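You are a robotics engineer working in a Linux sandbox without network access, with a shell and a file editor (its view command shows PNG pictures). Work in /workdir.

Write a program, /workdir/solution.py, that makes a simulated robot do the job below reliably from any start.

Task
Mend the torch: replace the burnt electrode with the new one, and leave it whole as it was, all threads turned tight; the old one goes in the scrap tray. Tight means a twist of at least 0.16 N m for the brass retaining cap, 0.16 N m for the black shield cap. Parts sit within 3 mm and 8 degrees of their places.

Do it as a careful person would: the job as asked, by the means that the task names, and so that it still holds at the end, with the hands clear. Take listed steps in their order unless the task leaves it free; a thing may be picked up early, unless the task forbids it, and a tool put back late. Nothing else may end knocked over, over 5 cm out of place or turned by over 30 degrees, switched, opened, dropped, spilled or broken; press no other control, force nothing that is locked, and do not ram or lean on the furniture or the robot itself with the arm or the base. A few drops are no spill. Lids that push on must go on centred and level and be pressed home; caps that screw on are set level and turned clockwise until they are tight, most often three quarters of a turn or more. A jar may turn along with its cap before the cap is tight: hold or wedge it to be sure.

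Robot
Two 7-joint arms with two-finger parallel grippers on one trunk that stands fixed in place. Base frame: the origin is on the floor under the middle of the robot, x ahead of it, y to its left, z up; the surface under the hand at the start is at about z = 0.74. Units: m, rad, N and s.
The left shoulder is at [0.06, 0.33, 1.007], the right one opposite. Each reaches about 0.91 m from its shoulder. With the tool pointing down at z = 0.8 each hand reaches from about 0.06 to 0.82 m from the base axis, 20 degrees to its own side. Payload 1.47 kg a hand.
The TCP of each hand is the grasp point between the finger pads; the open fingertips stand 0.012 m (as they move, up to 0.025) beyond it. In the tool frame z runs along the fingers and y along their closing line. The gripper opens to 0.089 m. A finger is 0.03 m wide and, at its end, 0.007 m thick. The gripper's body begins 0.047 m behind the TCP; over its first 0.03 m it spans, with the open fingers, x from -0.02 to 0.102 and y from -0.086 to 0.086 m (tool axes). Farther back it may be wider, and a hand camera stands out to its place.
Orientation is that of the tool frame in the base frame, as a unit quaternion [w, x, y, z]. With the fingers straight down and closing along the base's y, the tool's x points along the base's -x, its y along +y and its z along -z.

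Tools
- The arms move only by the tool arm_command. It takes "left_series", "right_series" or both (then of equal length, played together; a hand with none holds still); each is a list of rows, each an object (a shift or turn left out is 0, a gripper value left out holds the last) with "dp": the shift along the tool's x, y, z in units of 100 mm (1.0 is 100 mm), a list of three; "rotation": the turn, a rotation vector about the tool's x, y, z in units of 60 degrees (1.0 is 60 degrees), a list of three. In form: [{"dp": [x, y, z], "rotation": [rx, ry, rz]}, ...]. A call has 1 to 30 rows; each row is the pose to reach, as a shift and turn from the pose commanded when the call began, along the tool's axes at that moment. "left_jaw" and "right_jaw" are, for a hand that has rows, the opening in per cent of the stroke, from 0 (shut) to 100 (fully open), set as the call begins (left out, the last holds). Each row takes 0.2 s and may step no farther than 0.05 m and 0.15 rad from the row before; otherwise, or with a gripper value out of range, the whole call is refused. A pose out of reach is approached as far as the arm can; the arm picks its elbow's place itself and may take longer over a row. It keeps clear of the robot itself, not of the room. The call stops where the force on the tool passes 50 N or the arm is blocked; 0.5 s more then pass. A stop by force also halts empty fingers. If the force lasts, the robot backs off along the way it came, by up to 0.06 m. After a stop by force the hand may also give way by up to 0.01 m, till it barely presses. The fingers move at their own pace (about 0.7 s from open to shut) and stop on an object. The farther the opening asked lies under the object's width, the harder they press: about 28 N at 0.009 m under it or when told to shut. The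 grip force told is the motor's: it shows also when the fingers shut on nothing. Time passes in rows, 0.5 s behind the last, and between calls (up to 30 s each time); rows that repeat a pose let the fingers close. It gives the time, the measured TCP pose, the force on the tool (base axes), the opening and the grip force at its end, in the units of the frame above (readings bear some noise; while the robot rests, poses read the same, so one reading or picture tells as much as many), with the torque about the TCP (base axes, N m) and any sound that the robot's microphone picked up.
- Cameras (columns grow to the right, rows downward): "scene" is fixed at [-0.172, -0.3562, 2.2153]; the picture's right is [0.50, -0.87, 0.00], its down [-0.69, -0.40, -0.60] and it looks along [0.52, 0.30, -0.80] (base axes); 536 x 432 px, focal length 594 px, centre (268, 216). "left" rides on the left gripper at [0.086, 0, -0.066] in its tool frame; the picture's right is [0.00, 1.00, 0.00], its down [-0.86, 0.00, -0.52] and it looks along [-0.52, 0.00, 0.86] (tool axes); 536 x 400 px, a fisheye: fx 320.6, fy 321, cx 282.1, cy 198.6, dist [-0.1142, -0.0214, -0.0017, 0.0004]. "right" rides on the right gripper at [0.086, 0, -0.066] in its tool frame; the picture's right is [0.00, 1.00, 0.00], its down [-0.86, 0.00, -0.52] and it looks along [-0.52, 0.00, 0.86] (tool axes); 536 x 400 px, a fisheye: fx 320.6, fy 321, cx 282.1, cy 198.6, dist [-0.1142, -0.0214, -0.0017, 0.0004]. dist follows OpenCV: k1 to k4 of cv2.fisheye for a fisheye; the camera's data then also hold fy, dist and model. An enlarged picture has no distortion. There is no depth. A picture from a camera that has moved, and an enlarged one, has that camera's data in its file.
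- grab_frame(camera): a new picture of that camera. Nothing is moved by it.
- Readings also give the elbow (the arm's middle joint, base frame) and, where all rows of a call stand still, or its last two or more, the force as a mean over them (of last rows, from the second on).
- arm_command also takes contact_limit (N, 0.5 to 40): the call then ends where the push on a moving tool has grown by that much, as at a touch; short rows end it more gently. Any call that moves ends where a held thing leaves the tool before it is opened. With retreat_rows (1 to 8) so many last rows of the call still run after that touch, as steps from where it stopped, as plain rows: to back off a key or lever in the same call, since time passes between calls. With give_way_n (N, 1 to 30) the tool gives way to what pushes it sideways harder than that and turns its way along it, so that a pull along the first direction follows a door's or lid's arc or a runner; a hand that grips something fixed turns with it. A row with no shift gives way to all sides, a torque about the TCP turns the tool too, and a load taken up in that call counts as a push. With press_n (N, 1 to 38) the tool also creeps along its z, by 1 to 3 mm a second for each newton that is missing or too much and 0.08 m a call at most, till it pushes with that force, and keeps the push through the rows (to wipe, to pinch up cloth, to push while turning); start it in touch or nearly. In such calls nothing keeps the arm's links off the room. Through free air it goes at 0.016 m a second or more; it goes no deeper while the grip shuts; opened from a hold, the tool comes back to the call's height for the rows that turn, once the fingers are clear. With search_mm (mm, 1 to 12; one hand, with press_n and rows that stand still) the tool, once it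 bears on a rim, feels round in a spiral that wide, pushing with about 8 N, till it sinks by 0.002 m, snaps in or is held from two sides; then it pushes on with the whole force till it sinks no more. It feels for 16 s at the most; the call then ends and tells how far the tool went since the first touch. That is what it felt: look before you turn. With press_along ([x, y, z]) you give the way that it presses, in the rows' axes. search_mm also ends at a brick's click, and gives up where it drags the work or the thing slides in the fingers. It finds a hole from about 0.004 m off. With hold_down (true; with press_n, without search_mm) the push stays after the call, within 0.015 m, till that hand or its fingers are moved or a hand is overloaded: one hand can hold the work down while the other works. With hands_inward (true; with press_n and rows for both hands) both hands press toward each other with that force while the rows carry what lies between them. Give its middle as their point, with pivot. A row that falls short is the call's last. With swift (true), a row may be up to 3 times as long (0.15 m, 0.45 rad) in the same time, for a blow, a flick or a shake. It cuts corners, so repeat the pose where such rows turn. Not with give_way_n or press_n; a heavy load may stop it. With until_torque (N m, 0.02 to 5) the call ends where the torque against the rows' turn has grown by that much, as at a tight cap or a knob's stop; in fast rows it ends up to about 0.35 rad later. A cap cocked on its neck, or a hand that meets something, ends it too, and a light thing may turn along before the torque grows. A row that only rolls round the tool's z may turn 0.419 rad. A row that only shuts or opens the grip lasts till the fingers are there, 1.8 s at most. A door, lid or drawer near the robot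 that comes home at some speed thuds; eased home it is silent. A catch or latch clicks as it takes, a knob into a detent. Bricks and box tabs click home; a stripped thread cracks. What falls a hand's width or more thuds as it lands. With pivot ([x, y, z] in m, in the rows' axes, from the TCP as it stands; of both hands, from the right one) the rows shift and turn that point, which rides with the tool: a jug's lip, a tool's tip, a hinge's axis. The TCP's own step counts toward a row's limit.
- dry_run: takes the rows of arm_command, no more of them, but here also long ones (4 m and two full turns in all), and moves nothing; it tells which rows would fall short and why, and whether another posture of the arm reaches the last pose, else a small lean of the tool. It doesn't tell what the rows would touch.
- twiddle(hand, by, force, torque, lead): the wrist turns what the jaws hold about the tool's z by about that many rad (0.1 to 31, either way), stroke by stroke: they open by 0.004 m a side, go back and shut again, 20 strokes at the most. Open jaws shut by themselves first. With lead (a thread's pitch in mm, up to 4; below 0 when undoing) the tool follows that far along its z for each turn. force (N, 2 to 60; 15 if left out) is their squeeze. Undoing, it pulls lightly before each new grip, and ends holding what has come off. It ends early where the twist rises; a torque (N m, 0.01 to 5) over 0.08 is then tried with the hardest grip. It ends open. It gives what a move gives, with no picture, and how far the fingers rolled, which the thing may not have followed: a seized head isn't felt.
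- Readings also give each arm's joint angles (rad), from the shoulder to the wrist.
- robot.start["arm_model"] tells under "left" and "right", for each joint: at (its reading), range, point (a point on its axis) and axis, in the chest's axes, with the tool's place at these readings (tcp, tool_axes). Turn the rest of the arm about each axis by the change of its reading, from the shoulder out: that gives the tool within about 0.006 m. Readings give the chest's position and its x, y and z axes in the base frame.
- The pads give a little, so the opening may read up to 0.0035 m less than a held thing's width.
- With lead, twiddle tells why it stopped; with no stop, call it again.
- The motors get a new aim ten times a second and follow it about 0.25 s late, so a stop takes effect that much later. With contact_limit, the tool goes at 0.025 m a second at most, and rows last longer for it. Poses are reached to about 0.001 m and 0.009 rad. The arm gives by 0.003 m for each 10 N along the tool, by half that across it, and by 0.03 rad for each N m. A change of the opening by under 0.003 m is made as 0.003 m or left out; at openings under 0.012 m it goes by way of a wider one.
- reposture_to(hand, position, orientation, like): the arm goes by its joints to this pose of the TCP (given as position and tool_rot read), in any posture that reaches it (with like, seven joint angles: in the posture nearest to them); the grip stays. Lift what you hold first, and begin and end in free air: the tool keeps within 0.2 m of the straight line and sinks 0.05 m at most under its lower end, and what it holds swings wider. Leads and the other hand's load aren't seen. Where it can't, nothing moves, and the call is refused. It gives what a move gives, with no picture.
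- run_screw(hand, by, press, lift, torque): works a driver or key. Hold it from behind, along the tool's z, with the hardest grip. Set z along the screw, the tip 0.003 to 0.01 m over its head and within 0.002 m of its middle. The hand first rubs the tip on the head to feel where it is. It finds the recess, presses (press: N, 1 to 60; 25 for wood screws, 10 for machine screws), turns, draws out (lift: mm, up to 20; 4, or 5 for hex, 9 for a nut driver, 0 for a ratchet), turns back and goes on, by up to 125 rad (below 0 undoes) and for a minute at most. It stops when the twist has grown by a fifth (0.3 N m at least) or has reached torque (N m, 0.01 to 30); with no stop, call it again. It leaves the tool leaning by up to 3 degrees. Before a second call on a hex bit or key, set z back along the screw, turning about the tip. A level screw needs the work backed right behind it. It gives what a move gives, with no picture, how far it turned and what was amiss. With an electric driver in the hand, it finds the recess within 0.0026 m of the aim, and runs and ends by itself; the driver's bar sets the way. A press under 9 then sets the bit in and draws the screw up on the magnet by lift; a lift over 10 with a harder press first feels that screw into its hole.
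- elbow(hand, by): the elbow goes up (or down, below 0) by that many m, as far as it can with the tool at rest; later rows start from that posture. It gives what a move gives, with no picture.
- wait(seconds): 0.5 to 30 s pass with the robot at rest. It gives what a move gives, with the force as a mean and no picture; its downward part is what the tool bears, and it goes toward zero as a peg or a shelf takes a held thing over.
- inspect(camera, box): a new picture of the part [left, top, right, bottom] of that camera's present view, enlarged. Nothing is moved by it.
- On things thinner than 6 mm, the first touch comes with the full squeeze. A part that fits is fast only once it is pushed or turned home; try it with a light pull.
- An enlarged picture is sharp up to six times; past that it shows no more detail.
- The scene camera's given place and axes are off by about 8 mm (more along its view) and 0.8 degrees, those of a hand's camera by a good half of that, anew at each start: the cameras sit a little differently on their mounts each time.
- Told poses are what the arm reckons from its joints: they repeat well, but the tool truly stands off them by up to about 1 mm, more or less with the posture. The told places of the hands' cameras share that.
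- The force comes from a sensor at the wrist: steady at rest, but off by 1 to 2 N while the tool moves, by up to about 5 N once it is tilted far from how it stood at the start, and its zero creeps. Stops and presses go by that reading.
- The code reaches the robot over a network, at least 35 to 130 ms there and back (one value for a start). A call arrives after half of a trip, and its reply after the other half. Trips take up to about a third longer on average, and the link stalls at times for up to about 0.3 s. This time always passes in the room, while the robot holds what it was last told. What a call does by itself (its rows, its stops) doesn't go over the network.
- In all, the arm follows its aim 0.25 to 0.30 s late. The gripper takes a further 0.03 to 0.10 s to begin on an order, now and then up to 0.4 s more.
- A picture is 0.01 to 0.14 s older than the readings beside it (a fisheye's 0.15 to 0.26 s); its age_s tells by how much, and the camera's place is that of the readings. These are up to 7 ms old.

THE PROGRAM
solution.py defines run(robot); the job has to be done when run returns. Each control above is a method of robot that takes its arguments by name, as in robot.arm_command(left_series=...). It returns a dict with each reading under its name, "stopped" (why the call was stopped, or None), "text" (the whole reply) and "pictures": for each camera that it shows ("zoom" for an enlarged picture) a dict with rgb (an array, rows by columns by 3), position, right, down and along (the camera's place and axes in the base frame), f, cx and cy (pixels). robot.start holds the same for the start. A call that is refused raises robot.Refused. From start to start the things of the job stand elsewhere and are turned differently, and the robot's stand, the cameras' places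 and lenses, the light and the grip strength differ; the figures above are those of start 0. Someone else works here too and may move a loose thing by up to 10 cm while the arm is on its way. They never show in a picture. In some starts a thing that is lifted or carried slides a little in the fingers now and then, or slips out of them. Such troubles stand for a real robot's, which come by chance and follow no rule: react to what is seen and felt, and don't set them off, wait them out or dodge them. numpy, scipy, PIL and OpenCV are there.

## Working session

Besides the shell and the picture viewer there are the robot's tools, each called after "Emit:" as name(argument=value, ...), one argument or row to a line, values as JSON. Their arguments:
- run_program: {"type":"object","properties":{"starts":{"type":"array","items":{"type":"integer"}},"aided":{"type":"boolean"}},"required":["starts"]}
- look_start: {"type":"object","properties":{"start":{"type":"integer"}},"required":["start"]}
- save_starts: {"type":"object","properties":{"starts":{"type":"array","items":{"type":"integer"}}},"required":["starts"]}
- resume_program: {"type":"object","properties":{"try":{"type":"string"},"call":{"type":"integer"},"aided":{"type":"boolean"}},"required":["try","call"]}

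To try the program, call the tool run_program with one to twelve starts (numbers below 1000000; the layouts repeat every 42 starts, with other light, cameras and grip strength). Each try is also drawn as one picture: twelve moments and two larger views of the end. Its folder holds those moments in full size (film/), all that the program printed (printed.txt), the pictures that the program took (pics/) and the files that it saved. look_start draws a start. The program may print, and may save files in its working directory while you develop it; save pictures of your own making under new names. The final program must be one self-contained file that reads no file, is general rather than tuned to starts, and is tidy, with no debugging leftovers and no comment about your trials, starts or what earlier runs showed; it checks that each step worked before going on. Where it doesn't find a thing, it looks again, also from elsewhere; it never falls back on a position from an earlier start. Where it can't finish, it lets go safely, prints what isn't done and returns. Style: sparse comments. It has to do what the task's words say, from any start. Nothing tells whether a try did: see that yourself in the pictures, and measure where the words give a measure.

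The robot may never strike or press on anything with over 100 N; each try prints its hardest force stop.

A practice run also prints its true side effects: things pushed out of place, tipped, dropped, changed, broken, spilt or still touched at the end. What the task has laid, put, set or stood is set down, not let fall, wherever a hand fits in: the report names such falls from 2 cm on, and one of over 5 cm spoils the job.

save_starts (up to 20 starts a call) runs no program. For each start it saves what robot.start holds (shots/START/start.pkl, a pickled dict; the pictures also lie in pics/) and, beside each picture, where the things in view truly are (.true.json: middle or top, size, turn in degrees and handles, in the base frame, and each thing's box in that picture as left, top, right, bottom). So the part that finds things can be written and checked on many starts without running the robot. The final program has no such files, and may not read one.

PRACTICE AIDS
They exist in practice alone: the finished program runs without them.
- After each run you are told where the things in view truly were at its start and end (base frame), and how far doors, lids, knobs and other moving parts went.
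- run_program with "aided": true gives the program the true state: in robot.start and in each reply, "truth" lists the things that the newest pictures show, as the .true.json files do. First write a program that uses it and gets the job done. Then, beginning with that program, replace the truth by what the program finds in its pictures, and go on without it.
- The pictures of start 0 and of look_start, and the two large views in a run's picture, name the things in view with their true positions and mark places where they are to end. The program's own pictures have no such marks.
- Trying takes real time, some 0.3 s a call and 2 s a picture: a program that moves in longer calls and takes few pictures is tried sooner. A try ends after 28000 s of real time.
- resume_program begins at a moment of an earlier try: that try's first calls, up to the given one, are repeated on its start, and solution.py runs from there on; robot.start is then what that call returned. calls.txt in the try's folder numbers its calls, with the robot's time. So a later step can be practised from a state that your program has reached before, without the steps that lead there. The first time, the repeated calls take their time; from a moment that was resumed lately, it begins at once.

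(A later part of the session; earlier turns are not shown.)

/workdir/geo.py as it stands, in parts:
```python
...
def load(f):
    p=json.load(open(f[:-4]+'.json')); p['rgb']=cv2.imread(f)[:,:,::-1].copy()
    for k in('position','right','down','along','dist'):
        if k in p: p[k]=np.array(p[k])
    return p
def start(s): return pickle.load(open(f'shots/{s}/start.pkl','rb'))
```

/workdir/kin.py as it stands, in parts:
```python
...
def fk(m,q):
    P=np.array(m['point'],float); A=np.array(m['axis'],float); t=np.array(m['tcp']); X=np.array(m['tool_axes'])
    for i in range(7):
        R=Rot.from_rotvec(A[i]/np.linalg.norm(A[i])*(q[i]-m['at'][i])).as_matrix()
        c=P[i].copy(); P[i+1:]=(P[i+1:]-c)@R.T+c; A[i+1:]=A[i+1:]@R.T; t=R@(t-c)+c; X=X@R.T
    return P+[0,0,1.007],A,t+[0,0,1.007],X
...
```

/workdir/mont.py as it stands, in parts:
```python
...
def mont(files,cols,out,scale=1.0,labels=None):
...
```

```bash
cd /workdir && ls && cat aided.py
```

```text
aided.py
armlib.py
devlib.py
geo.py
kin.py
mk.sh
mont.py
pics
runs
shots
showlog.py
solution.py
start0
t1.py
tools_list.py
v
import numpy as np, pickle
from scipy.spatial.transform import Rotation as Rot
np.set_printoptions(precision=4, suppress=True, linewidth=200)
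UP=np.array([0,0,1.])
def attitude(yaw, lean=0.0):
    return Rot.from_euler('ZY',[yaw,lean],degrees=True).as_matrix()@np.diag([-1.,1.,-1.])
class Arm:
    def __init__(s,robot,side):
        s.robot=robot; s.side=side; s.read(robot.start); s.aim_p=s.p.copy(); s.aim_R=s.R.copy(); s.doubt=1.0; s.log=[]; s.pics=[]; s.held=None
    def read(s,r):
        s.reply=r; g=lambda k: r[f'{s.side}_{k}']
        s.p=np.array(g('position')); s.R=Rot.from_quat(np.roll(g('tool_rot'),-1)).as_matrix()
        s.width=g('gripper_width'); s.force=np.array(g('force')); s.torque=np.array(g('wrist_torque')); s.q=np.array(g('joint angles')); s.q7=s.q[6]
    def angles(s):
        R=s.aim_R; yaw=np.degrees(np.arctan2(-R[0,1],R[1,1])); guess=170+np.degrees(s.q7)
        return guess+(yaw-guess+180)%360-180, np.degrees(np.arctan2(R[2,0],-R[2,2]))
    def send(s,steps,jaw=None,**kw):
        rows=[dict(dp=(d*10).tolist(),rotation=(w*3/np.pi).tolist()) for d,w in steps]
        kw2={s.side+'_series':rows,**kw}
        if jaw is not None: kw2[s.side+'_jaw']=float(np.clip(jaw/0.00089,0,100))
        r=s.robot.arm_command(**kw2); s.read(r); stop=r['stopped']
        d,w=steps[-1]; p=s.aim_p+s.aim_R@d; R=s.aim_R@Rot.from_rotvec(w).as_matrix()
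        if stop and "row's line" in stop and np.linalg.norm(d)>0 and np.linalg.norm(w)<0.02:
            u=s.aim_R@d/np.linalg.norm(d); s.aim_p=s.aim_p+u*(u@(s.p-s.aim_p)); s.doubt=max(s.doubt,0.4)
        elif stop or 'press_n' in kw: s.aim_p,s.aim_R,s.doubt=s.p.copy(),s.R.copy(),1.0
        else: s.aim_p,s.aim_R=p,R
        s.log.append(dict(t=r['t'],p=s.p,R=s.R,w=s.width,F=s.force,T=s.torque,stop=stop,truth=r.get('truth'),held=s.held,q=s.q,elbow=r[s.side+'_elbow'],aim=s.aim_p,kw=kw,text=[l for l in r['text'].split('\n') if not l.startswith(('left','right','chest','t:','stopped'))]))
        if stop and 'blocked' in stop: raise RuntimeError(stop)
        return stop
    def go(s,p,yaw=None,lean=None,jaw=None,step=0.045,**kw):
        if s.side=='left' and s.p[2]>0.885 and not kw and s.angles()[0]<140 and abs(s.angles()[1])<3 and abs(s.q[2])>0.4: s.repose(s.aim_p,s.angles()[0])
        y0,l0=s.angles(); y1=y0 if yaw is None else yaw; l1=(l0 if yaw is None else 0) if lean is None else lean
        p0=s.aim_p.copy(); p=np.array(p,float)
        n=int(np.ceil(max(np.linalg.norm(p-p0)/step,np.hypot(y1-y0,l1-l0)/7.8,1)))
        e=Rot.from_matrix(attitude(y0,l0).T@s.aim_R).as_rotvec(); n=int(np.ceil(max(n,(np.radians(np.hypot(y1-y0,l1-l0))+np.linalg.norm(e))/0.14)))
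        poses=[(p0+(p-p0)*f,attitude(y0+(y1-y0)*f,l0+(l1-l0)*f)@Rot.from_rotvec(e*(1-f)).as_matrix()) for f in np.arange(1,n+1)/n]
        while poses:
            part,poses=poses[:21],poses[21:]
            if not poses and not kw: part+=part[-1:]*2
            stop=s.send([(s.aim_R.T@(q-s.aim_p),Rot.from_matrix(s.aim_R.T@R).as_rotvec()) for q,R in part],jaw,**kw); jaw=None
            if stop: return stop
        if not kw and np.linalg.norm(s.p-s.aim_p)<0.003:
            g=s.doubt/(s.doubt+1); s.doubt=s.doubt*(1-g)+0.01
            s.aim_p+=g*(s.p-s.aim_p); s.aim_R=Rot.from_rotvec(g*Rot.from_matrix(s.R@s.aim_R.T).as_rotvec()).as_matrix()@s.aim_R
    def repose(s,p,yaw):
        q1=-np.arctan2(p[1]-.33,p[0]-.06); R=attitude(yaw); q=s.q.copy()
        r=s.robot.reposture_to(hand=s.side,position=list(map(float,p)),orientation=np.roll(Rot.from_matrix(R).as_quat(),1).tolist(),like=[q1,.2,0,1.8,0,1.1,np.radians(yaw)+q1-np.pi])
        s.read(r); s.aim_p,s.aim_R,s.doubt=np.array(p,float),R,0.3; print('repose',q.round(2),s.q.round(2),s.p-p,r['stopped'])
    def jaw(s,w): return s.send([(np.zeros(3),np.zeros(3))],w)
    def roll(s,deg,rise=0,step=23,hold=0,**kw):
        n=int(np.ceil(abs(deg)/step)); fs=list(np.arange(1,n+1)/n)+[1]*hold
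        return s.send([(np.array([0,0,-rise*f]),np.array([0,0,-np.radians(deg)*f])) for f in fs],**kw)
    def shot(s,tag,P=None,half=60):
        if P is None: r=s.robot.grab_frame(camera='left'); pic=r['pictures']['left']
        else:
            pic=dict(s.robot.start['pictures']['left']); d=s.R.T@(np.array(P)-s.p)-[0.086,0,-0.066]
            x,y,z=d[1],d@[-.856,0,-.517],d@[-.517,0,.856]; rr=np.hypot(x,y); th=np.arctan2(rr,z); k=pic['dist']; td=th*(1+k[0]*th**2+k[1]*th**4)
            u,v=pic['cx']+pic['f']*td*x/rr,pic['cy']+pic['f']*td*y/rr
            r=s.robot.inspect(camera='left',box=[int(max(0,u-half)),int(max(0,v-half)),int(min(535,u+half)),int(min(399,v+half))]); pic=r['pictures']['zoom']
        s.truth={t['name']:t for t in r.get('truth',[])}
        s.pics.append(dict(tag=tag,pic=pic,p=s.p,R=s.R,w=s.width,truth=s.truth,held=s.held)); return s.truth
NAME=dict(cap='black shield cap',shield='torch shield',brass='brass retaining cap',nozzle='copper nozzle',old='burnt electrode',new='new electrode')
SEAT=dict(cap=.793,shield=.834,brass=.803,nozzle=.814,old=.814,new=.814)
GRIP=dict(cap=.033,shield=.027,brass=.031,nozzle=.044,old=.037,new=.037)
HIGH=dict(cap=.054,shield=.031,brass=.031,nozzle=.046,old=.036,new=.036)
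WIDE=dict(cap=.048,shield=.033,brass=.034,nozzle=.02,old=.012,new=.012)
def job(robot,a):
    right=Arm(robot,'right'); S=np.array([.06,-.33,0]); az=np.arctan2(*(right.p-S)[1::-1])-0.1; st=[]
    for f in np.arange(1,9)/8:
        Q=Rot.from_rotvec(UP*-az*f).as_matrix(); st.append((right.R.T@(S+Q@(right.p-S)-right.p),right.R.T@UP*-az*f))
    right.send(st)
    a.repose([0.56,0.15,1.05],90 if a.q7<0 else 270); a.jaw(0); t=a.shot('survey'); t.update({x['name']:x for x in robot.start['truth']}); T=np.array([*t[NAME['cap']]['centre'][:2],0.])
    a.repose([0.58,T[1]-0.12,1.02],90); t.update(a.shot('survey'))
    a.go([0.7,T[1]-0.08,1.04],180,20); t.update(a.shot('survey'))
    a.go([T[0],T[1],1.02],270); t.update(a.shot('survey'))
    E=np.array(t[NAME['new']]['centre']); Y=np.array(t['scrap tray']['centre'])
    for yaw,z,off in((315,.9,0),(225,.93,0.02),(135,.9,0),(45,.93,0.02)):
        a.go(T+[0,0,z]+attitude(yaw)[:,1]*off,yaw,jaw=0.089); a.shot('cal',T+[0,0,.81],95)
    cands=[T+[dx,dy,0.74] for dx in(-0.12,-0.21) for dy in(0.12,0.045,-0.03,-0.105)]
    spots=[c for c in cands if np.hypot(*(c-E)[:2])>0.07 and np.hypot(*(c-Y)[:2])>0.11]
    at={}
    def held(n,tag): a.shot(tag,a.p-UP*(GRIP[n]-HIGH[n]/2),95 if n=='cap' else 70)
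    def unscrew(n,pitch):
        z=SEAT[n]+GRIP[n]; a.go(T+UP*0.9,20,jaw=WIDE[n]+0.016); a.go(T+UP*z,20)
        for k in range(8):
            a.jaw(0); a.roll(300,pitch*300/360); z+=pitch*300/360
            if k>=2 and not a.go(a.aim_p+UP*0.005,step=0.003,contact_limit=5): break
            a.go(T+UP*z,jaw=WIDE[n]+0.012); a.roll(-300)
        print(n,'off after',k+1); a.held=n
        a.go(T+UP*(0.873+GRIP[n]),step=0.015); a.roll(-230)
    def take(n):
        a.go(T+UP*0.9,90,jaw=WIDE[n]+0.016); a.shot('torch_'+n,T+UP*0.83,70); a.go(T+UP*(SEAT[n]+GRIP[n]),90); a.jaw(0); a.held=n
        a.go(T+UP*(SEAT[n]+GRIP[n]+(0.018 if n=='old' else 0.045)),step=0.015)
    def put(n,P):
        held(n,'held'); a.go([P[0],P[1],a.aim_p[2]],90); a.shot('spot'); a.go(P+UP*(GRIP[n]+0.012)); held(n,'held')
        a.go(P+UP*(GRIP[n]-0.01),step=0.004,contact_limit=3); a.held=None; a.jaw(WIDE[n]+0.014)
        a.go(P+UP*(HIGH[n]+0.045)); a.shot('table_'+n,P+UP*HIGH[n]/2,70); a.go([P[0],P[1],0.9]); at[n]=P
    def fetch(n,yaw=90):
        P=at[n]
        for k in range(3):
            a.go([P[0],P[1],0.9],yaw,jaw=WIDE[n]+0.02); t=a.shot('wide'); a.go(P+UP*(HIGH[n]+0.045)); t.update(a.shot('table_'+n,P+UP*HIGH[n]/2,70)); t=t[NAME[n]]
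            Q=np.array([*t['centre'][:2],0.74]); far=np.linalg.norm(Q-P); P=Q
            if t['tilt']>10: raise RuntimeError(f'{n} lies {t}')
            if far<0.004: break
            print(n,'moved',far)
        a.go(P+UP*GRIP[n]); a.jaw(0); a.held=n; held(n,'held')
        top=dict(new=.822,nozzle=.85,brass=.86,shield=.86,cap=.865)[n]
        a.go([P[0],P[1],max(top+0.012+GRIP[n],0.88)]); a.go(T+UP*a.aim_p[2],90); held(n,'over')
        a.go(T+UP*(SEAT[n]+GRIP[n]-0.002),90,step=0.004,contact_limit=4); print(n,'rests',(a.p[2]-GRIP[n]-SEAT[n]).round(4),a.force)
    def screw(n):
        if True: a.held=None; z=a.aim_p[2]; a.jaw(WIDE[n]+0.012); a.roll(230)
        for k in range(9):
            a.go(T+UP*z,320); a.jaw(0); z0=a.p[2]
            stop=a.roll(-300,step=15,press_n=4,until_torque=0.12); print(n,k,'dz',(a.p[2]-z0).round(4),'yaw %.0f'%a.angles()[0],a.torque,a.force,(stop or '')[:60])
            if stop: break
            z=max(a.p[2],SEAT[n]+GRIP[n]); a.jaw(WIDE[n]+0.012); a.roll(320-a.angles()[0])
        a.jaw(WIDE[n]+0.012); a.roll(150-a.angles()[0]); a.go(T+UP*(SEAT[n]+GRIP[n]),150); a.jaw(0); out=[]
        for k in range(14):
            a.roll(-4,hold=1); out.append(a.torque[2])
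            if a.torque[2]>0.3: break
        print(n,'torques',np.array(out)); a.shot('x')
    def leave(n): a.held=None; a.jaw(WIDE[n]+0.014); a.go(T+UP*0.9); a.go(T+UP*0.9,90); a.shot('torch_'+n,T+UP*0.83,70)
    unscrew('cap',0.002); put('cap',spots.pop(0)); take('shield'); put('shield',spots.pop(0))
    unscrew('brass',0.0015); put('brass',spots.pop(0)); take('nozzle'); put('nozzle',spots.pop(0))
    take('old'); a.go(Y*[1,1,0]+[0,0.06,0.9]); Y=np.array(a.shot('tray')['scrap tray']['centre']); a.go(Y*[1,1,0]+UP*0.87); Y=np.array(a.shot('tray')['scrap tray']['centre']); put('old',Y*[1,1,0]+UP*0.744)
    a.go(T+UP*0.9,90); a.shot('torch_bare',T+UP*0.81,70)
    at['new']=E*[1,1,0]+UP*0.74; az=np.degrees(np.arctan2(*(E-T)[1::-1]))
    fetch('new',np.clip((az+180)%360,30,310)); leave('new')
    for n in('nozzle','brass','shield','cap'):
        fetch(n)
        if n in('brass','cap'): screw(n)
        leave(n)
def run(robot):
    a=Arm(robot,'left')
    try: job(robot,a)
    except Exception as e: print('FAIL',repr(e)); a.shot('fail')
    pickle.dump(dict(log=a.log,pics=a.pics),open('data.pkl','wb'))
```

```bash
cd /workdir && cat geo.py kin.py mont.py showlog.py; ls runs; ls shots | head -60
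```

```text
import numpy as np, json, cv2, pickle
def ray(pic,u,v):
    x=(u-pic['cx'])/pic['f']; y=(v-pic['cy'])/pic.get('fy',pic['f'])
    if pic.get('model')=='fisheye':
        td=np.hypot(x,y); th=td; k=pic['dist']
        for _ in range(30): th=td/(1+k[0]*th**2+k[1]*th**4+k[2]*th**6+k[3]*th**8)
        s=np.sin(th)/td; d=np.array([x*s,y*s,np.cos(th)])
    else: d=np.array([x,y,1])
    return d[0]*np.array(pic['right'])+d[1]*np.array(pic['down'])+d[2]*np.array(pic['along'])
def onz(pic,u,v,z):
    d=ray(pic,u,v); p=np.array(pic['position']); return p+d*(z-p[2])/d[2]
def load(f):
    p=json.load(open(f[:-4]+'.json')); p['rgb']=cv2.imread(f)[:,:,::-1].copy()
    for k in('position','right','down','along','dist'):
        if k in p: p[k]=np.array(p[k])
    return p
def start(s): return pickle.load(open(f'shots/{s}/start.pkl','rb'))
import numpy as np, json
from geo import start
from scipy.spatial.transform import Rotation as Rot
np.set_printoptions(precision=3, suppress=True, linewidth=200)
def fk(m,q):
    P=np.array(m['point'],float); A=np.array(m['axis'],float); t=np.array(m['tcp']); X=np.array(m['tool_axes'])
    for i in range(7):
        R=Rot.from_rotvec(A[i]/np.linalg.norm(A[i])*(q[i]-m['at'][i])).as_matrix()
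        c=P[i].copy(); P[i+1:]=(P[i+1:]-c)@R.T+c; A[i+1:]=A[i+1:]@R.T; t=R@(t-c)+c; X=X@R.T
    return P+[0,0,1.007],A,t+[0,0,1.007],X
def neutral(p,yaw):
    q1=-np.arctan2(p[1]-.33,p[0]-.06); h=np.hypot(p[1]-.33,p[0]-.06)-.076; v=p[2]+.247-1.007; D=np.hypot(h,v)
    a=np.arctan2(h,v)-np.arccos((.2977**2+D*D-.3512**2)/(2*.2977*D)); b=np.arctan2(h-.2977*np.sin(a),v-.2977*np.cos(a))
    q2=a-.1773; q4=b+.2225-q2
    return np.array([q1,q2,0,q4,0,np.pi-q2-q4,np.radians(yaw)+q1-np.pi])
if __name__=='__main__':
  import os
  for s in sorted(map(int,os.listdir('shots'))):
    st=start(s); m=st['arm_model']['left']; q0=np.array(m['at'])
    T=[t for t in json.load(open(f'shots/{s}/pics/000_left.true.json'))['things'] if t['name']=='black shield cap']
    T=T or [t for t in json.load(open(f'shots/{s}/pics/000_scene.true.json'))['things'] if t['name']=='black shield cap']
    wall=T[0]['centre'][1]+.335
    q1=neutral([.56,.15,1.05],90 if q0[6]<0 else 270); c=[];hy=[];zz=[]
    for f in np.linspace(0,1,21):
        P,A,t,X=fk(m,q0+(q1-q0)*f); c.append(wall-(P[3][1]+0.06+0.06*A[3][1])); hy.append(wall-t[1]); zz.append(t[2])
    print(s,'q1 %.2f q2 %.2f q3 %.2f q5 %.2f q7 %.2f'%tuple(q0[[0,1,2,4,6]]),'elbow clear %.3f min %.3f'%(c[0],min(c)),'tcp %.3f min %.3f z %.3f'%(hy[0],min(hy),min(zz)))
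import sys,cv2,numpy as np
def mont(files,cols,out,scale=1.0,labels=None):
    ims=[cv2.imread(f) if isinstance(f,str) else f for f in files]
    h=max(i.shape[0] for i in ims); w=max(i.shape[1] for i in ims)
    rows=(len(ims)+cols-1)//cols
    M=np.zeros((rows*h,cols*w,3),np.uint8)
    for k,i in enumerate(ims):
        i=i.copy()
        if labels: cv2.putText(i,str(labels[k]),(4,16),0,0.55,(0,255,255),2)
        M[k//cols*h:k//cols*h+i.shape[0],k%cols*w:k%cols*w+i.shape[1]]=i
    if scale!=1: M=cv2.resize(M,None,fx=scale,fy=scale,interpolation=cv2.INTER_AREA if scale<1 else cv2.INTER_CUBIC)
    cv2.imwrite(out,M)
if __name__=='__main__':
    mont(sys.argv[4:],int(sys.argv[2]),sys.argv[1],float(sys.argv[3]),labels=[f.split('/')[-1][:-4] for f in sys.argv[4:]])
import pickle,sys,numpy as np
np.set_printoptions(precision=4, suppress=True, linewidth=220)
D=pickle.load(open(f'runs/{sys.argv[1]}/data.pkl','rb'))
a,b=int(sys.argv[2]),int(sys.argv[3])
for i,l in enumerate(D['log']):
    if not a<=i<b: continue
    R=l['R']; yaw=np.degrees(np.arctan2(-R[0,1],R[1,1]))%360
    if len(sys.argv)>4 and not(l['stop'] or any('heard' in t or 'leant' in t for t in l['text'])): continue
    print(i,l['t'],l['p'],'y%.0f'%yaw,'w',l['w'],'F',l['F'],'el %.2f'%l['elbow'][1],l['held'],(l['stop'] or '')[:70].replace('stopped in row ','').replace('(left hand): ',''),[t for t in l['text'] if 'heard' in t or 'leant' in t] or '')
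002_start1
005_start1
006_start1
007_start1
008_start1
009_start1
010_start1
011_start1
012_start1
013_start1
014_start1
015_start6
016_start23
017_start11
017_start17
017_start4
018_start28
019_start11
019_start17
0
1
10
11
12
13
14
15
16
17
18
19
2
20
21
22
23
24
25
26
27
28
29
3
30
31
32
33
34
35
36
37
38
39
4
40
41
42
43
5
6
7
8
84
85
9
```

```bash
cd /workdir && python3 -c "
import pickle,cv2,numpy as np
from mont import mont
D=pickle.load(open('runs/019_start17/data.pkl','rb'))
print([(i,p['tag'],p['held']) for i,p in enumerate(D['pics'])])
P=D['pics']
mont([p['pic']['rgb'][:,:,::-1] for p in P[:8]],4,'v/a.png',0.9,[p['tag'] for p in P[:8]])
mont([p['pic']['rgb'][:,:,::-1] for p in P[8:]],9,'v/b.png',0.42,[str(i+8)+p['tag'] for i,p in enumerate(P[8:])])
print(P[0]['truth'])
"
```

```text
[(0, 'survey', None), (1, 'survey', None), (2, 'survey', None), (3, 'survey', None), (4, 'cal', None), (5, 'cal', None), (6, 'cal', None), (7, 'cal', None), (8, 'held', 'cap'), (9, 'spot', 'cap'), (10, 'held', 'cap'), (11, 'table_cap', None), (12, 'torch_shield', None), (13, 'held', 'shield'), (14, 'spot', 'shield'), (15, 'held', 'shield'), (16, 'table_shield', None), (17, 'held', 'brass'), (18, 'spot', 'brass'), (19, 'held', 'brass'), (20, 'table_brass', None), (21, 'torch_nozzle', None), (22, 'held', 'nozzle'), (23, 'spot', 'nozzle'), (24, 'held', 'nozzle'), (25, 'table_nozzle', None), (26, 'torch_old', None), (27, 'tray', 'old'), (28, 'tray', 'old'), (29, 'held', 'old'), (30, 'spot', 'old'), (31, 'held', 'old'), (32, 'table_old', None), (33, 'torch_bare', None), (34, 'wide', None), (35, 'table_new', None), (36, 'held', 'new'), (37, 'over', 'new'), (38, 'torch_new', None), (39, 'wide', None), (40, 'table_nozzle', None), (41, 'held', 'nozzle'), (42, 'over', 'nozzle'), (43, 'torch_nozzle',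 None), (44, 'wide', None), (45, 'table_brass', None), (46, 'held', 'brass'), (47, 'over', 'brass'), (48, 'x', None), (49, 'torch_brass', None), (50, 'wide', None), (51, 'table_shield', None), (52, 'held', 'shield'), (53, 'over', 'shield'), (54, 'torch_shield', None), (55, 'wide', None), (56, 'table_cap', None), (57, 'held', 'cap'), (58, 'over', 'cap'), (59, 'x', None), (60, 'torch_cap', None)]
{'new electrode': {'name': 'new electrode', 'centre': [0.697, 0.182, 0.758], 'size': [0.012, 0.012, 0.036], 'yaw': 82.0, 'tilt': 0, 'foot_top_z': [0.74, 0.776]}, 'torch shield': {'name': 'torch shield', 'centre': [0.6, 0.16, 0.85], 'size': [0.033, 0.033, 0.031], 'yaw': -90.0, 'tilt': 0, 'foot_top_z': [0.834, 0.865]}, 'black shield cap': {'name': 'black shield cap', 'centre': [0.6, 0.16, 0.82], 'size': [0.048, 0.048, 0.054], 'yaw': -90.0, 'tilt': 0, 'foot_top_z': [0.793, 0.847]}, 'plasma scrap': {'name': 'plasma scrap', 'top': [0.589, 0.01, 0.744], 'size': [0.084, 0.074], 'yaw': -87.0}, 'scrap tray': {'name': 'scrap tray', 'centre': [0.589, 0.01, 0.752], 'size': [0.09, 0.08, 0.025], 'yaw': -87.0, 'tilt': 0, 'foot_top_z': [0.74, 0.765]}, 'blue wire guide': {'name': 'blue wire guide', 'centre': [0.555, -0.174, 0.755], 'size': [0.048, 0.014, 0.03], 'yaw': -90.0, 'tilt': 0, 'foot_top_z': [0.74, 0.77]}, 'white wire guide': {'name': 'white wire guide', 'centre': [0.615, -0.17, 0.755], 'size': [0.056, 0.014, 0.03], 'yaw': -90.0, 'tilt': 0, 'foot_top_z': [0.74, 0.77]}, 'drive roll': {'name': 'drive roll', 'centre': [0.64, -0.088, 0.747], 'size': [0.04, 0.04, 0.014], 'yaw': -90.0, 'tilt': 0, 'foot_top_z': [0.74, 0.754]}, 'brass wire guide': {'name': 'brass wire guide', 'centre': [0.675, -0.173, 0.755], 'size': [0.051, 0.014, 0.03], 'yaw': -90.0, 'tilt': 0, 'foot_top_z': [0.74, 0.77]}, 'leaflet':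 {'name': 'leaflet', 'centre': [0.898, 0.219, 0.873], 'size': [0.42, 0.193, 0.265], 'yaw': -88.0, 'tilt': 0, 'foot_top_z': [0.74, 1.005]}, 'black roll knob': {'name': 'black roll knob', 'centre': [0.735, -0.16, 0.749], 'size': [0.025, 0.025, 0.018], 'yaw': -90.0, 'tilt': 0, 'foot_top_z': [0.74, 0.758]}, 'pressure arm': {'name': 'pressure arm', 'centre': [0.568, -0.582, 0.752], 'size': [0.074, 0.057, 0.023], 'yaw': -90.0, 'tilt': 0, 'foot_top_z': [0.74, 0.763]}}
```

View /workdir/v/a.png

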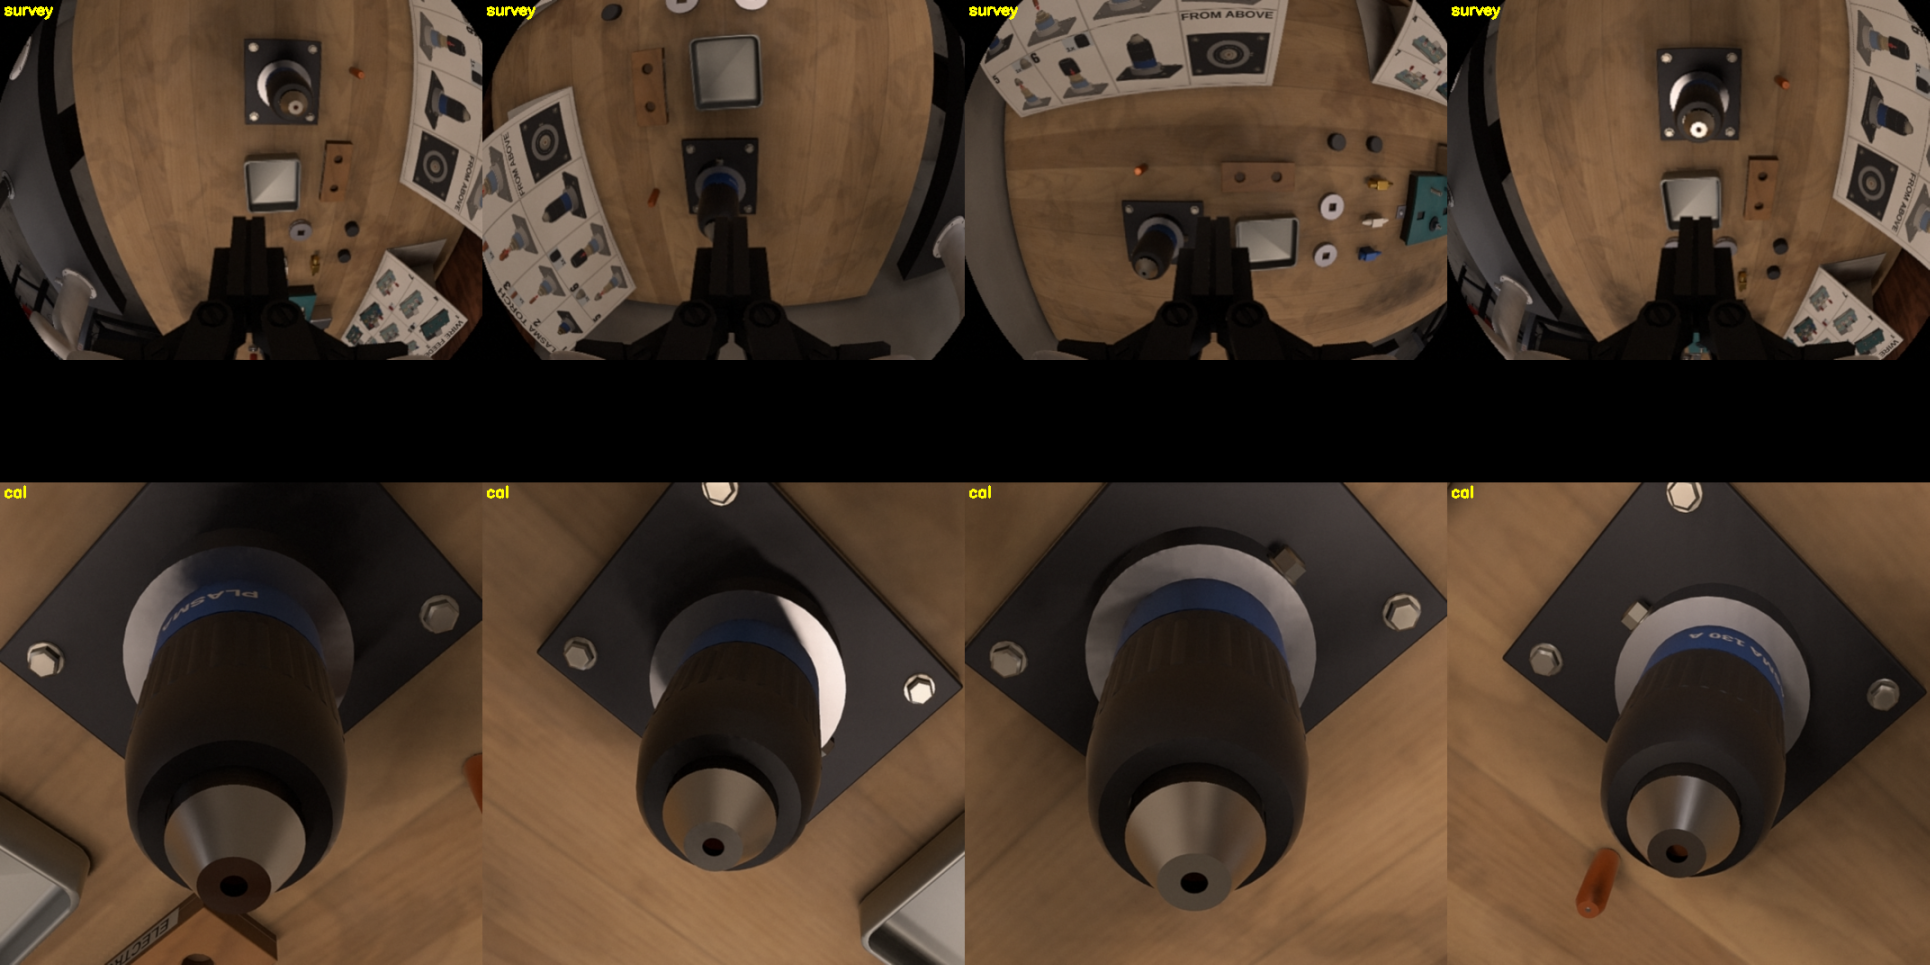

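View /workdir/v/b.png

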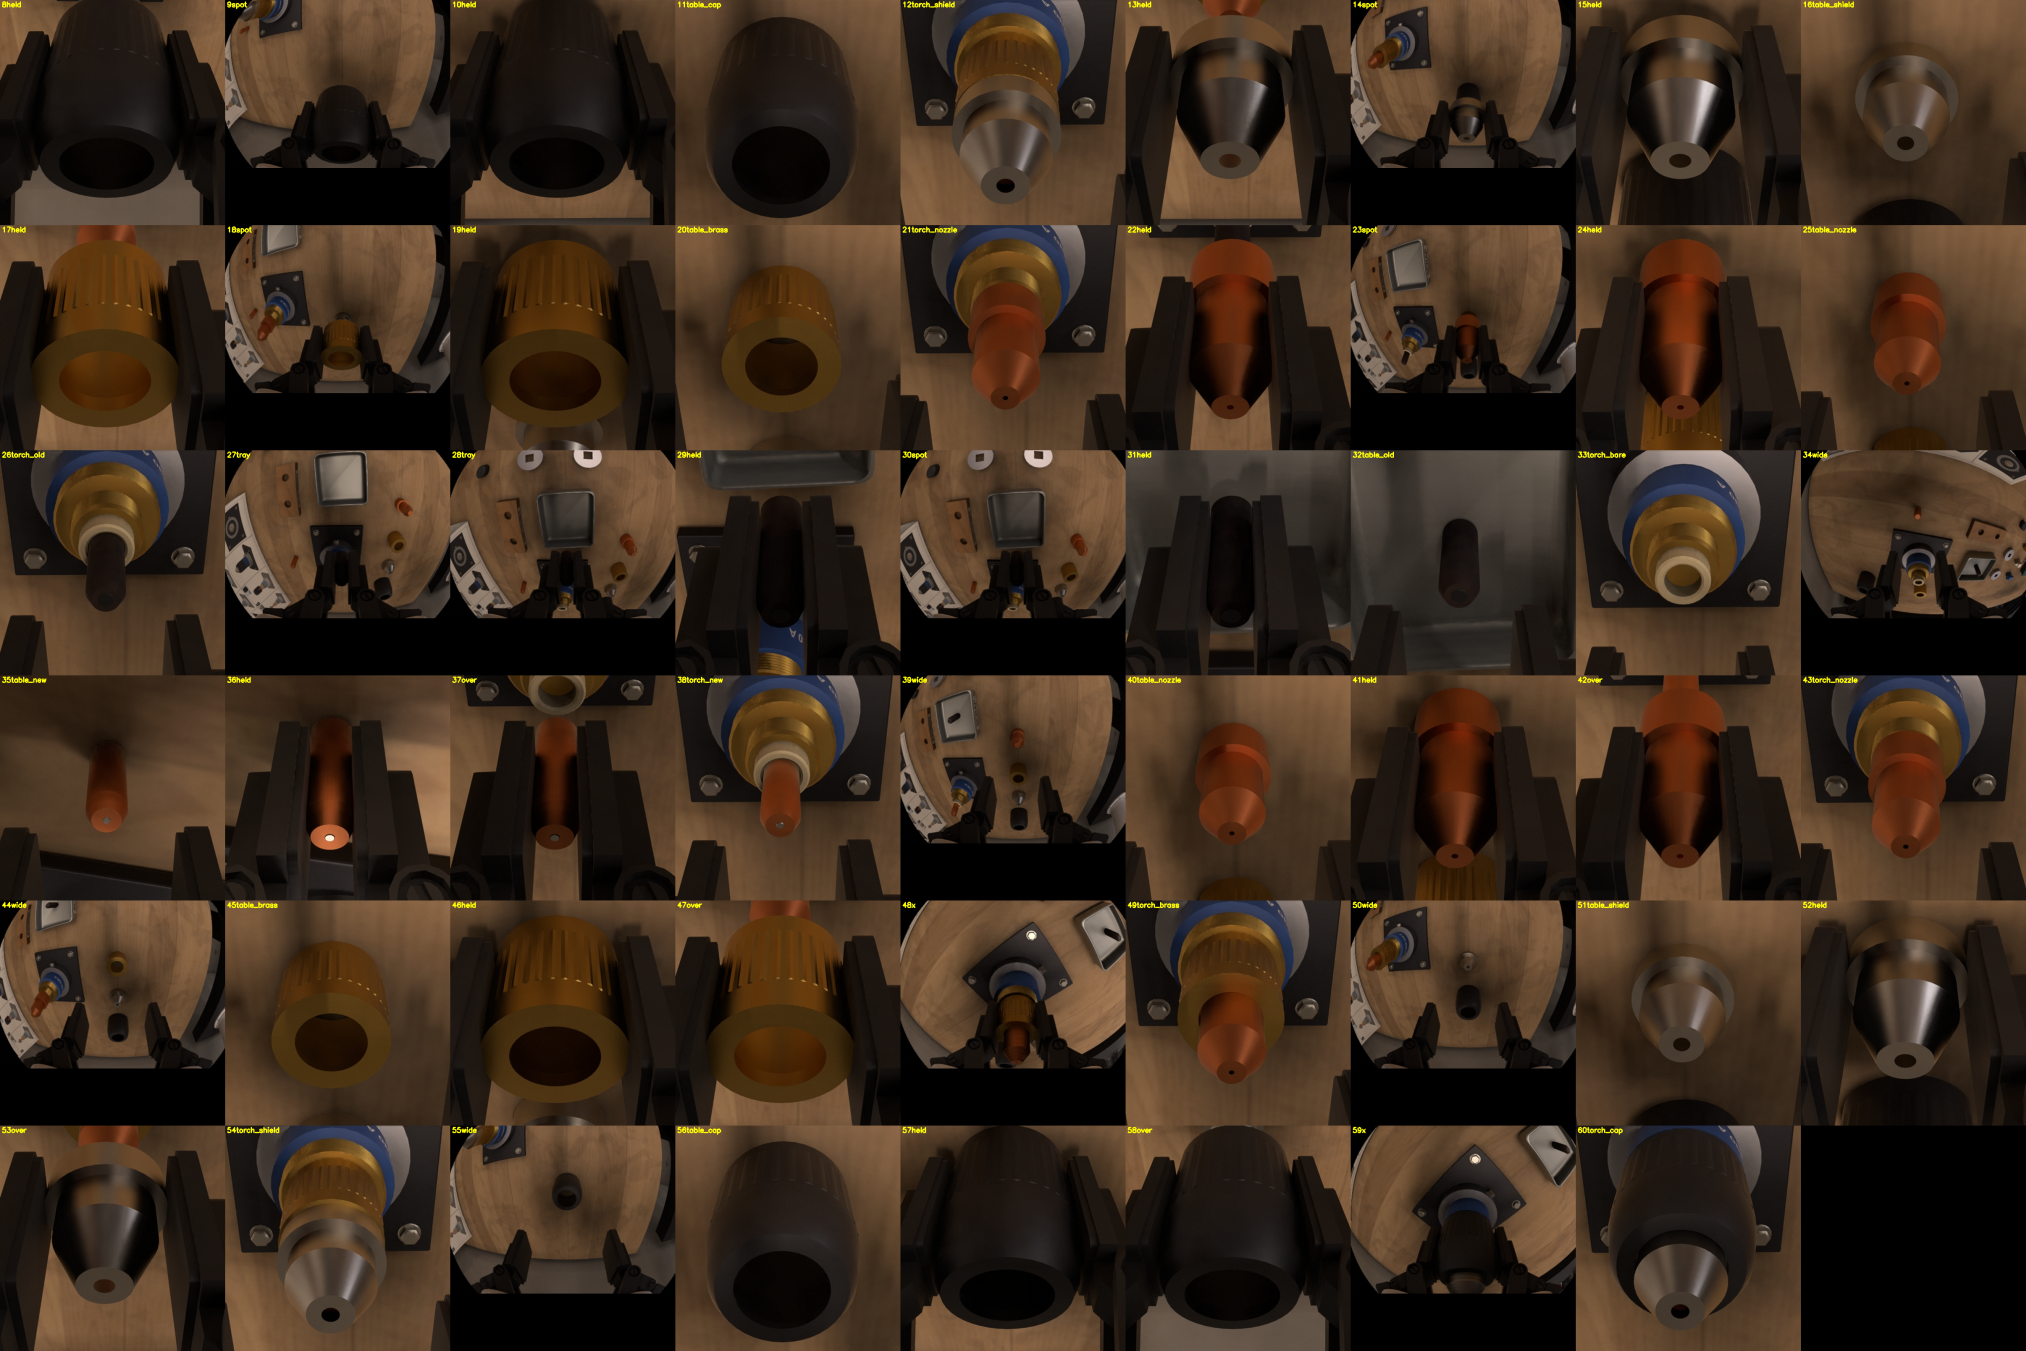

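```bash
cd /workdir && cat runs/019_start17/printed.txt | head -40; python3 -c "
import pickle,numpy as np
from kin import *
from geo import start
m=start(17)['arm_model']['left']; print({k:np.array(v).round(4).tolist() if k!='note' else v for k,v in m.items()})
print(start(17).keys())
D=pickle.load(open('runs/019_start17/data.pkl','rb')); L=D['log']
def jac(q):
    P,A,t,X=fk(m,q); return np.vstack([np.cross(A,t-P).T,A.T]),t,X
def sim(q,q1,W):
    J,t0,X0=jac(q); _,t1,X1=jac(q1); 
    w=Rot.from_matrix(X1.T@X0).as_rotvec()
    if abs(w[2])>0.5 and np.sign(w[2])!=np.sign(q1[6]-q[6]): w=w-2*np.pi*w/np.linalg.norm(w)
    q=q.copy()
    for f in np.linspace(0,1,41)[1:]:
        for _ in range(2):
            J,t,X=jac(q); e=np.r_[t0+(t1-t0)*f-t,Rot.from_matrix(Rot.from_rotvec(w*f).as_matrix()@X0.T@X).as_rotvec()]
            q+=W*(np.linalg.pinv(J*W)@e)
    return q
for i in range(1,70):
    q0,q1=L[i-1]['q'],L[i]['q']
    if np.abs(q1-q0).max()<0.2: continue
    q=sim(q0,q1,np.ones(7)); print(i,q0,q1,(q-q1)[[0,2]], L[i]['elbow'])
"
```

```text
repose [-0.96 -0.86  0.62  2.15  0.46  1.73  2.69] [ 0.39  0.18 -0.05  1.58  0.01  1.38  1.91] [ 0.0005 -0.0003  0.0002] None
repose [ 0.39  0.18 -0.05  1.58  0.01  1.38  1.91] [ 0.47  0.42  0.06  1.33 -0.03  1.39 -1.05] [-0.0002  0.0001  0.    ] None
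cap off after 4
brass off after 4
repose [ 0.67  0.41 -0.43  1.73  0.19  1.05 -1.39] [ 0.29  0.38  0.02  1.73 -0.    1.03 -1.27] [ 0.0005 -0.0003 -0.0004] None
new rests -0.0001 [0.4 0.4 0.1]
nozzle rests 0.0003 [ 0.5 -0.3 -0.1]
brass rests 0.0044 [ 0.4 -0.3  0.2]
brass 0 dz -0.0013 yaw 20 [0.06 0.14 0.04] [-2.2  0.9  5.2] 
brass 1 dz -0.0012 yaw 20 [0.08 0.15 0.03] [1.1 0.  3.4] 
brass 2 dz -0.0013 yaw 20 [0.1  0.13 0.03] [0.7 1.2 3.9] 
brass 3 dz -0.0009 yaw 152 [ 0.11  0.07 -0.22] [-1.3  2.4  0.9] stopped in row 13 (left hand): the torque grew by the amount
brass torques [0.28 0.49]
shield rests 0.0006 [ 0.1 -0.3  0. ]
cap rests 0.0048 [ 0.3 -2.7  0. ]
cap 0 dz -0.0013 yaw 20 [0.08 0.09 0.03] [-0.9  0.1  3.4] 
cap 1 dz -0.0012 yaw 20 [-0.03 -0.08  0.03] [-0.2  0.6  3.8] 
cap 2 dz -0.0012 yaw 20 [ 0.   -0.08  0.02] [-0.5  1.3  4.5] 
cap 3 dz -0.0004 yaw 155 [ 0.07  0.04 -0.19] [ 2.4  1.1 -0.4] stopped in row 13 (left hand): the torque grew by the amount
cap torques [0.21 0.27 0.26 0.82]Traceback (most recent call last):
  File "<string>", line 5, in <module>
    m=start(17)['arm_model']['left']; print({k:np.array(v).round(4).tolist() if k!='note' else v for k,v in m.items()})
                                               ~~~~~~~~~~~~~~~~~^^^
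numpy._core._exceptions._UFuncOutputCastingError: Cannot cast ufunc 'multiply' output from dtype('float64') to dtype('bool') with casting rule 'same_kind'
```

```bash
cd /workdir && python3 mont.py v/a.png 8 0.45 $(for s in $(seq 0 39); do echo shots/$s/pics/000_left.png; done)
```

```text
(no output)
```

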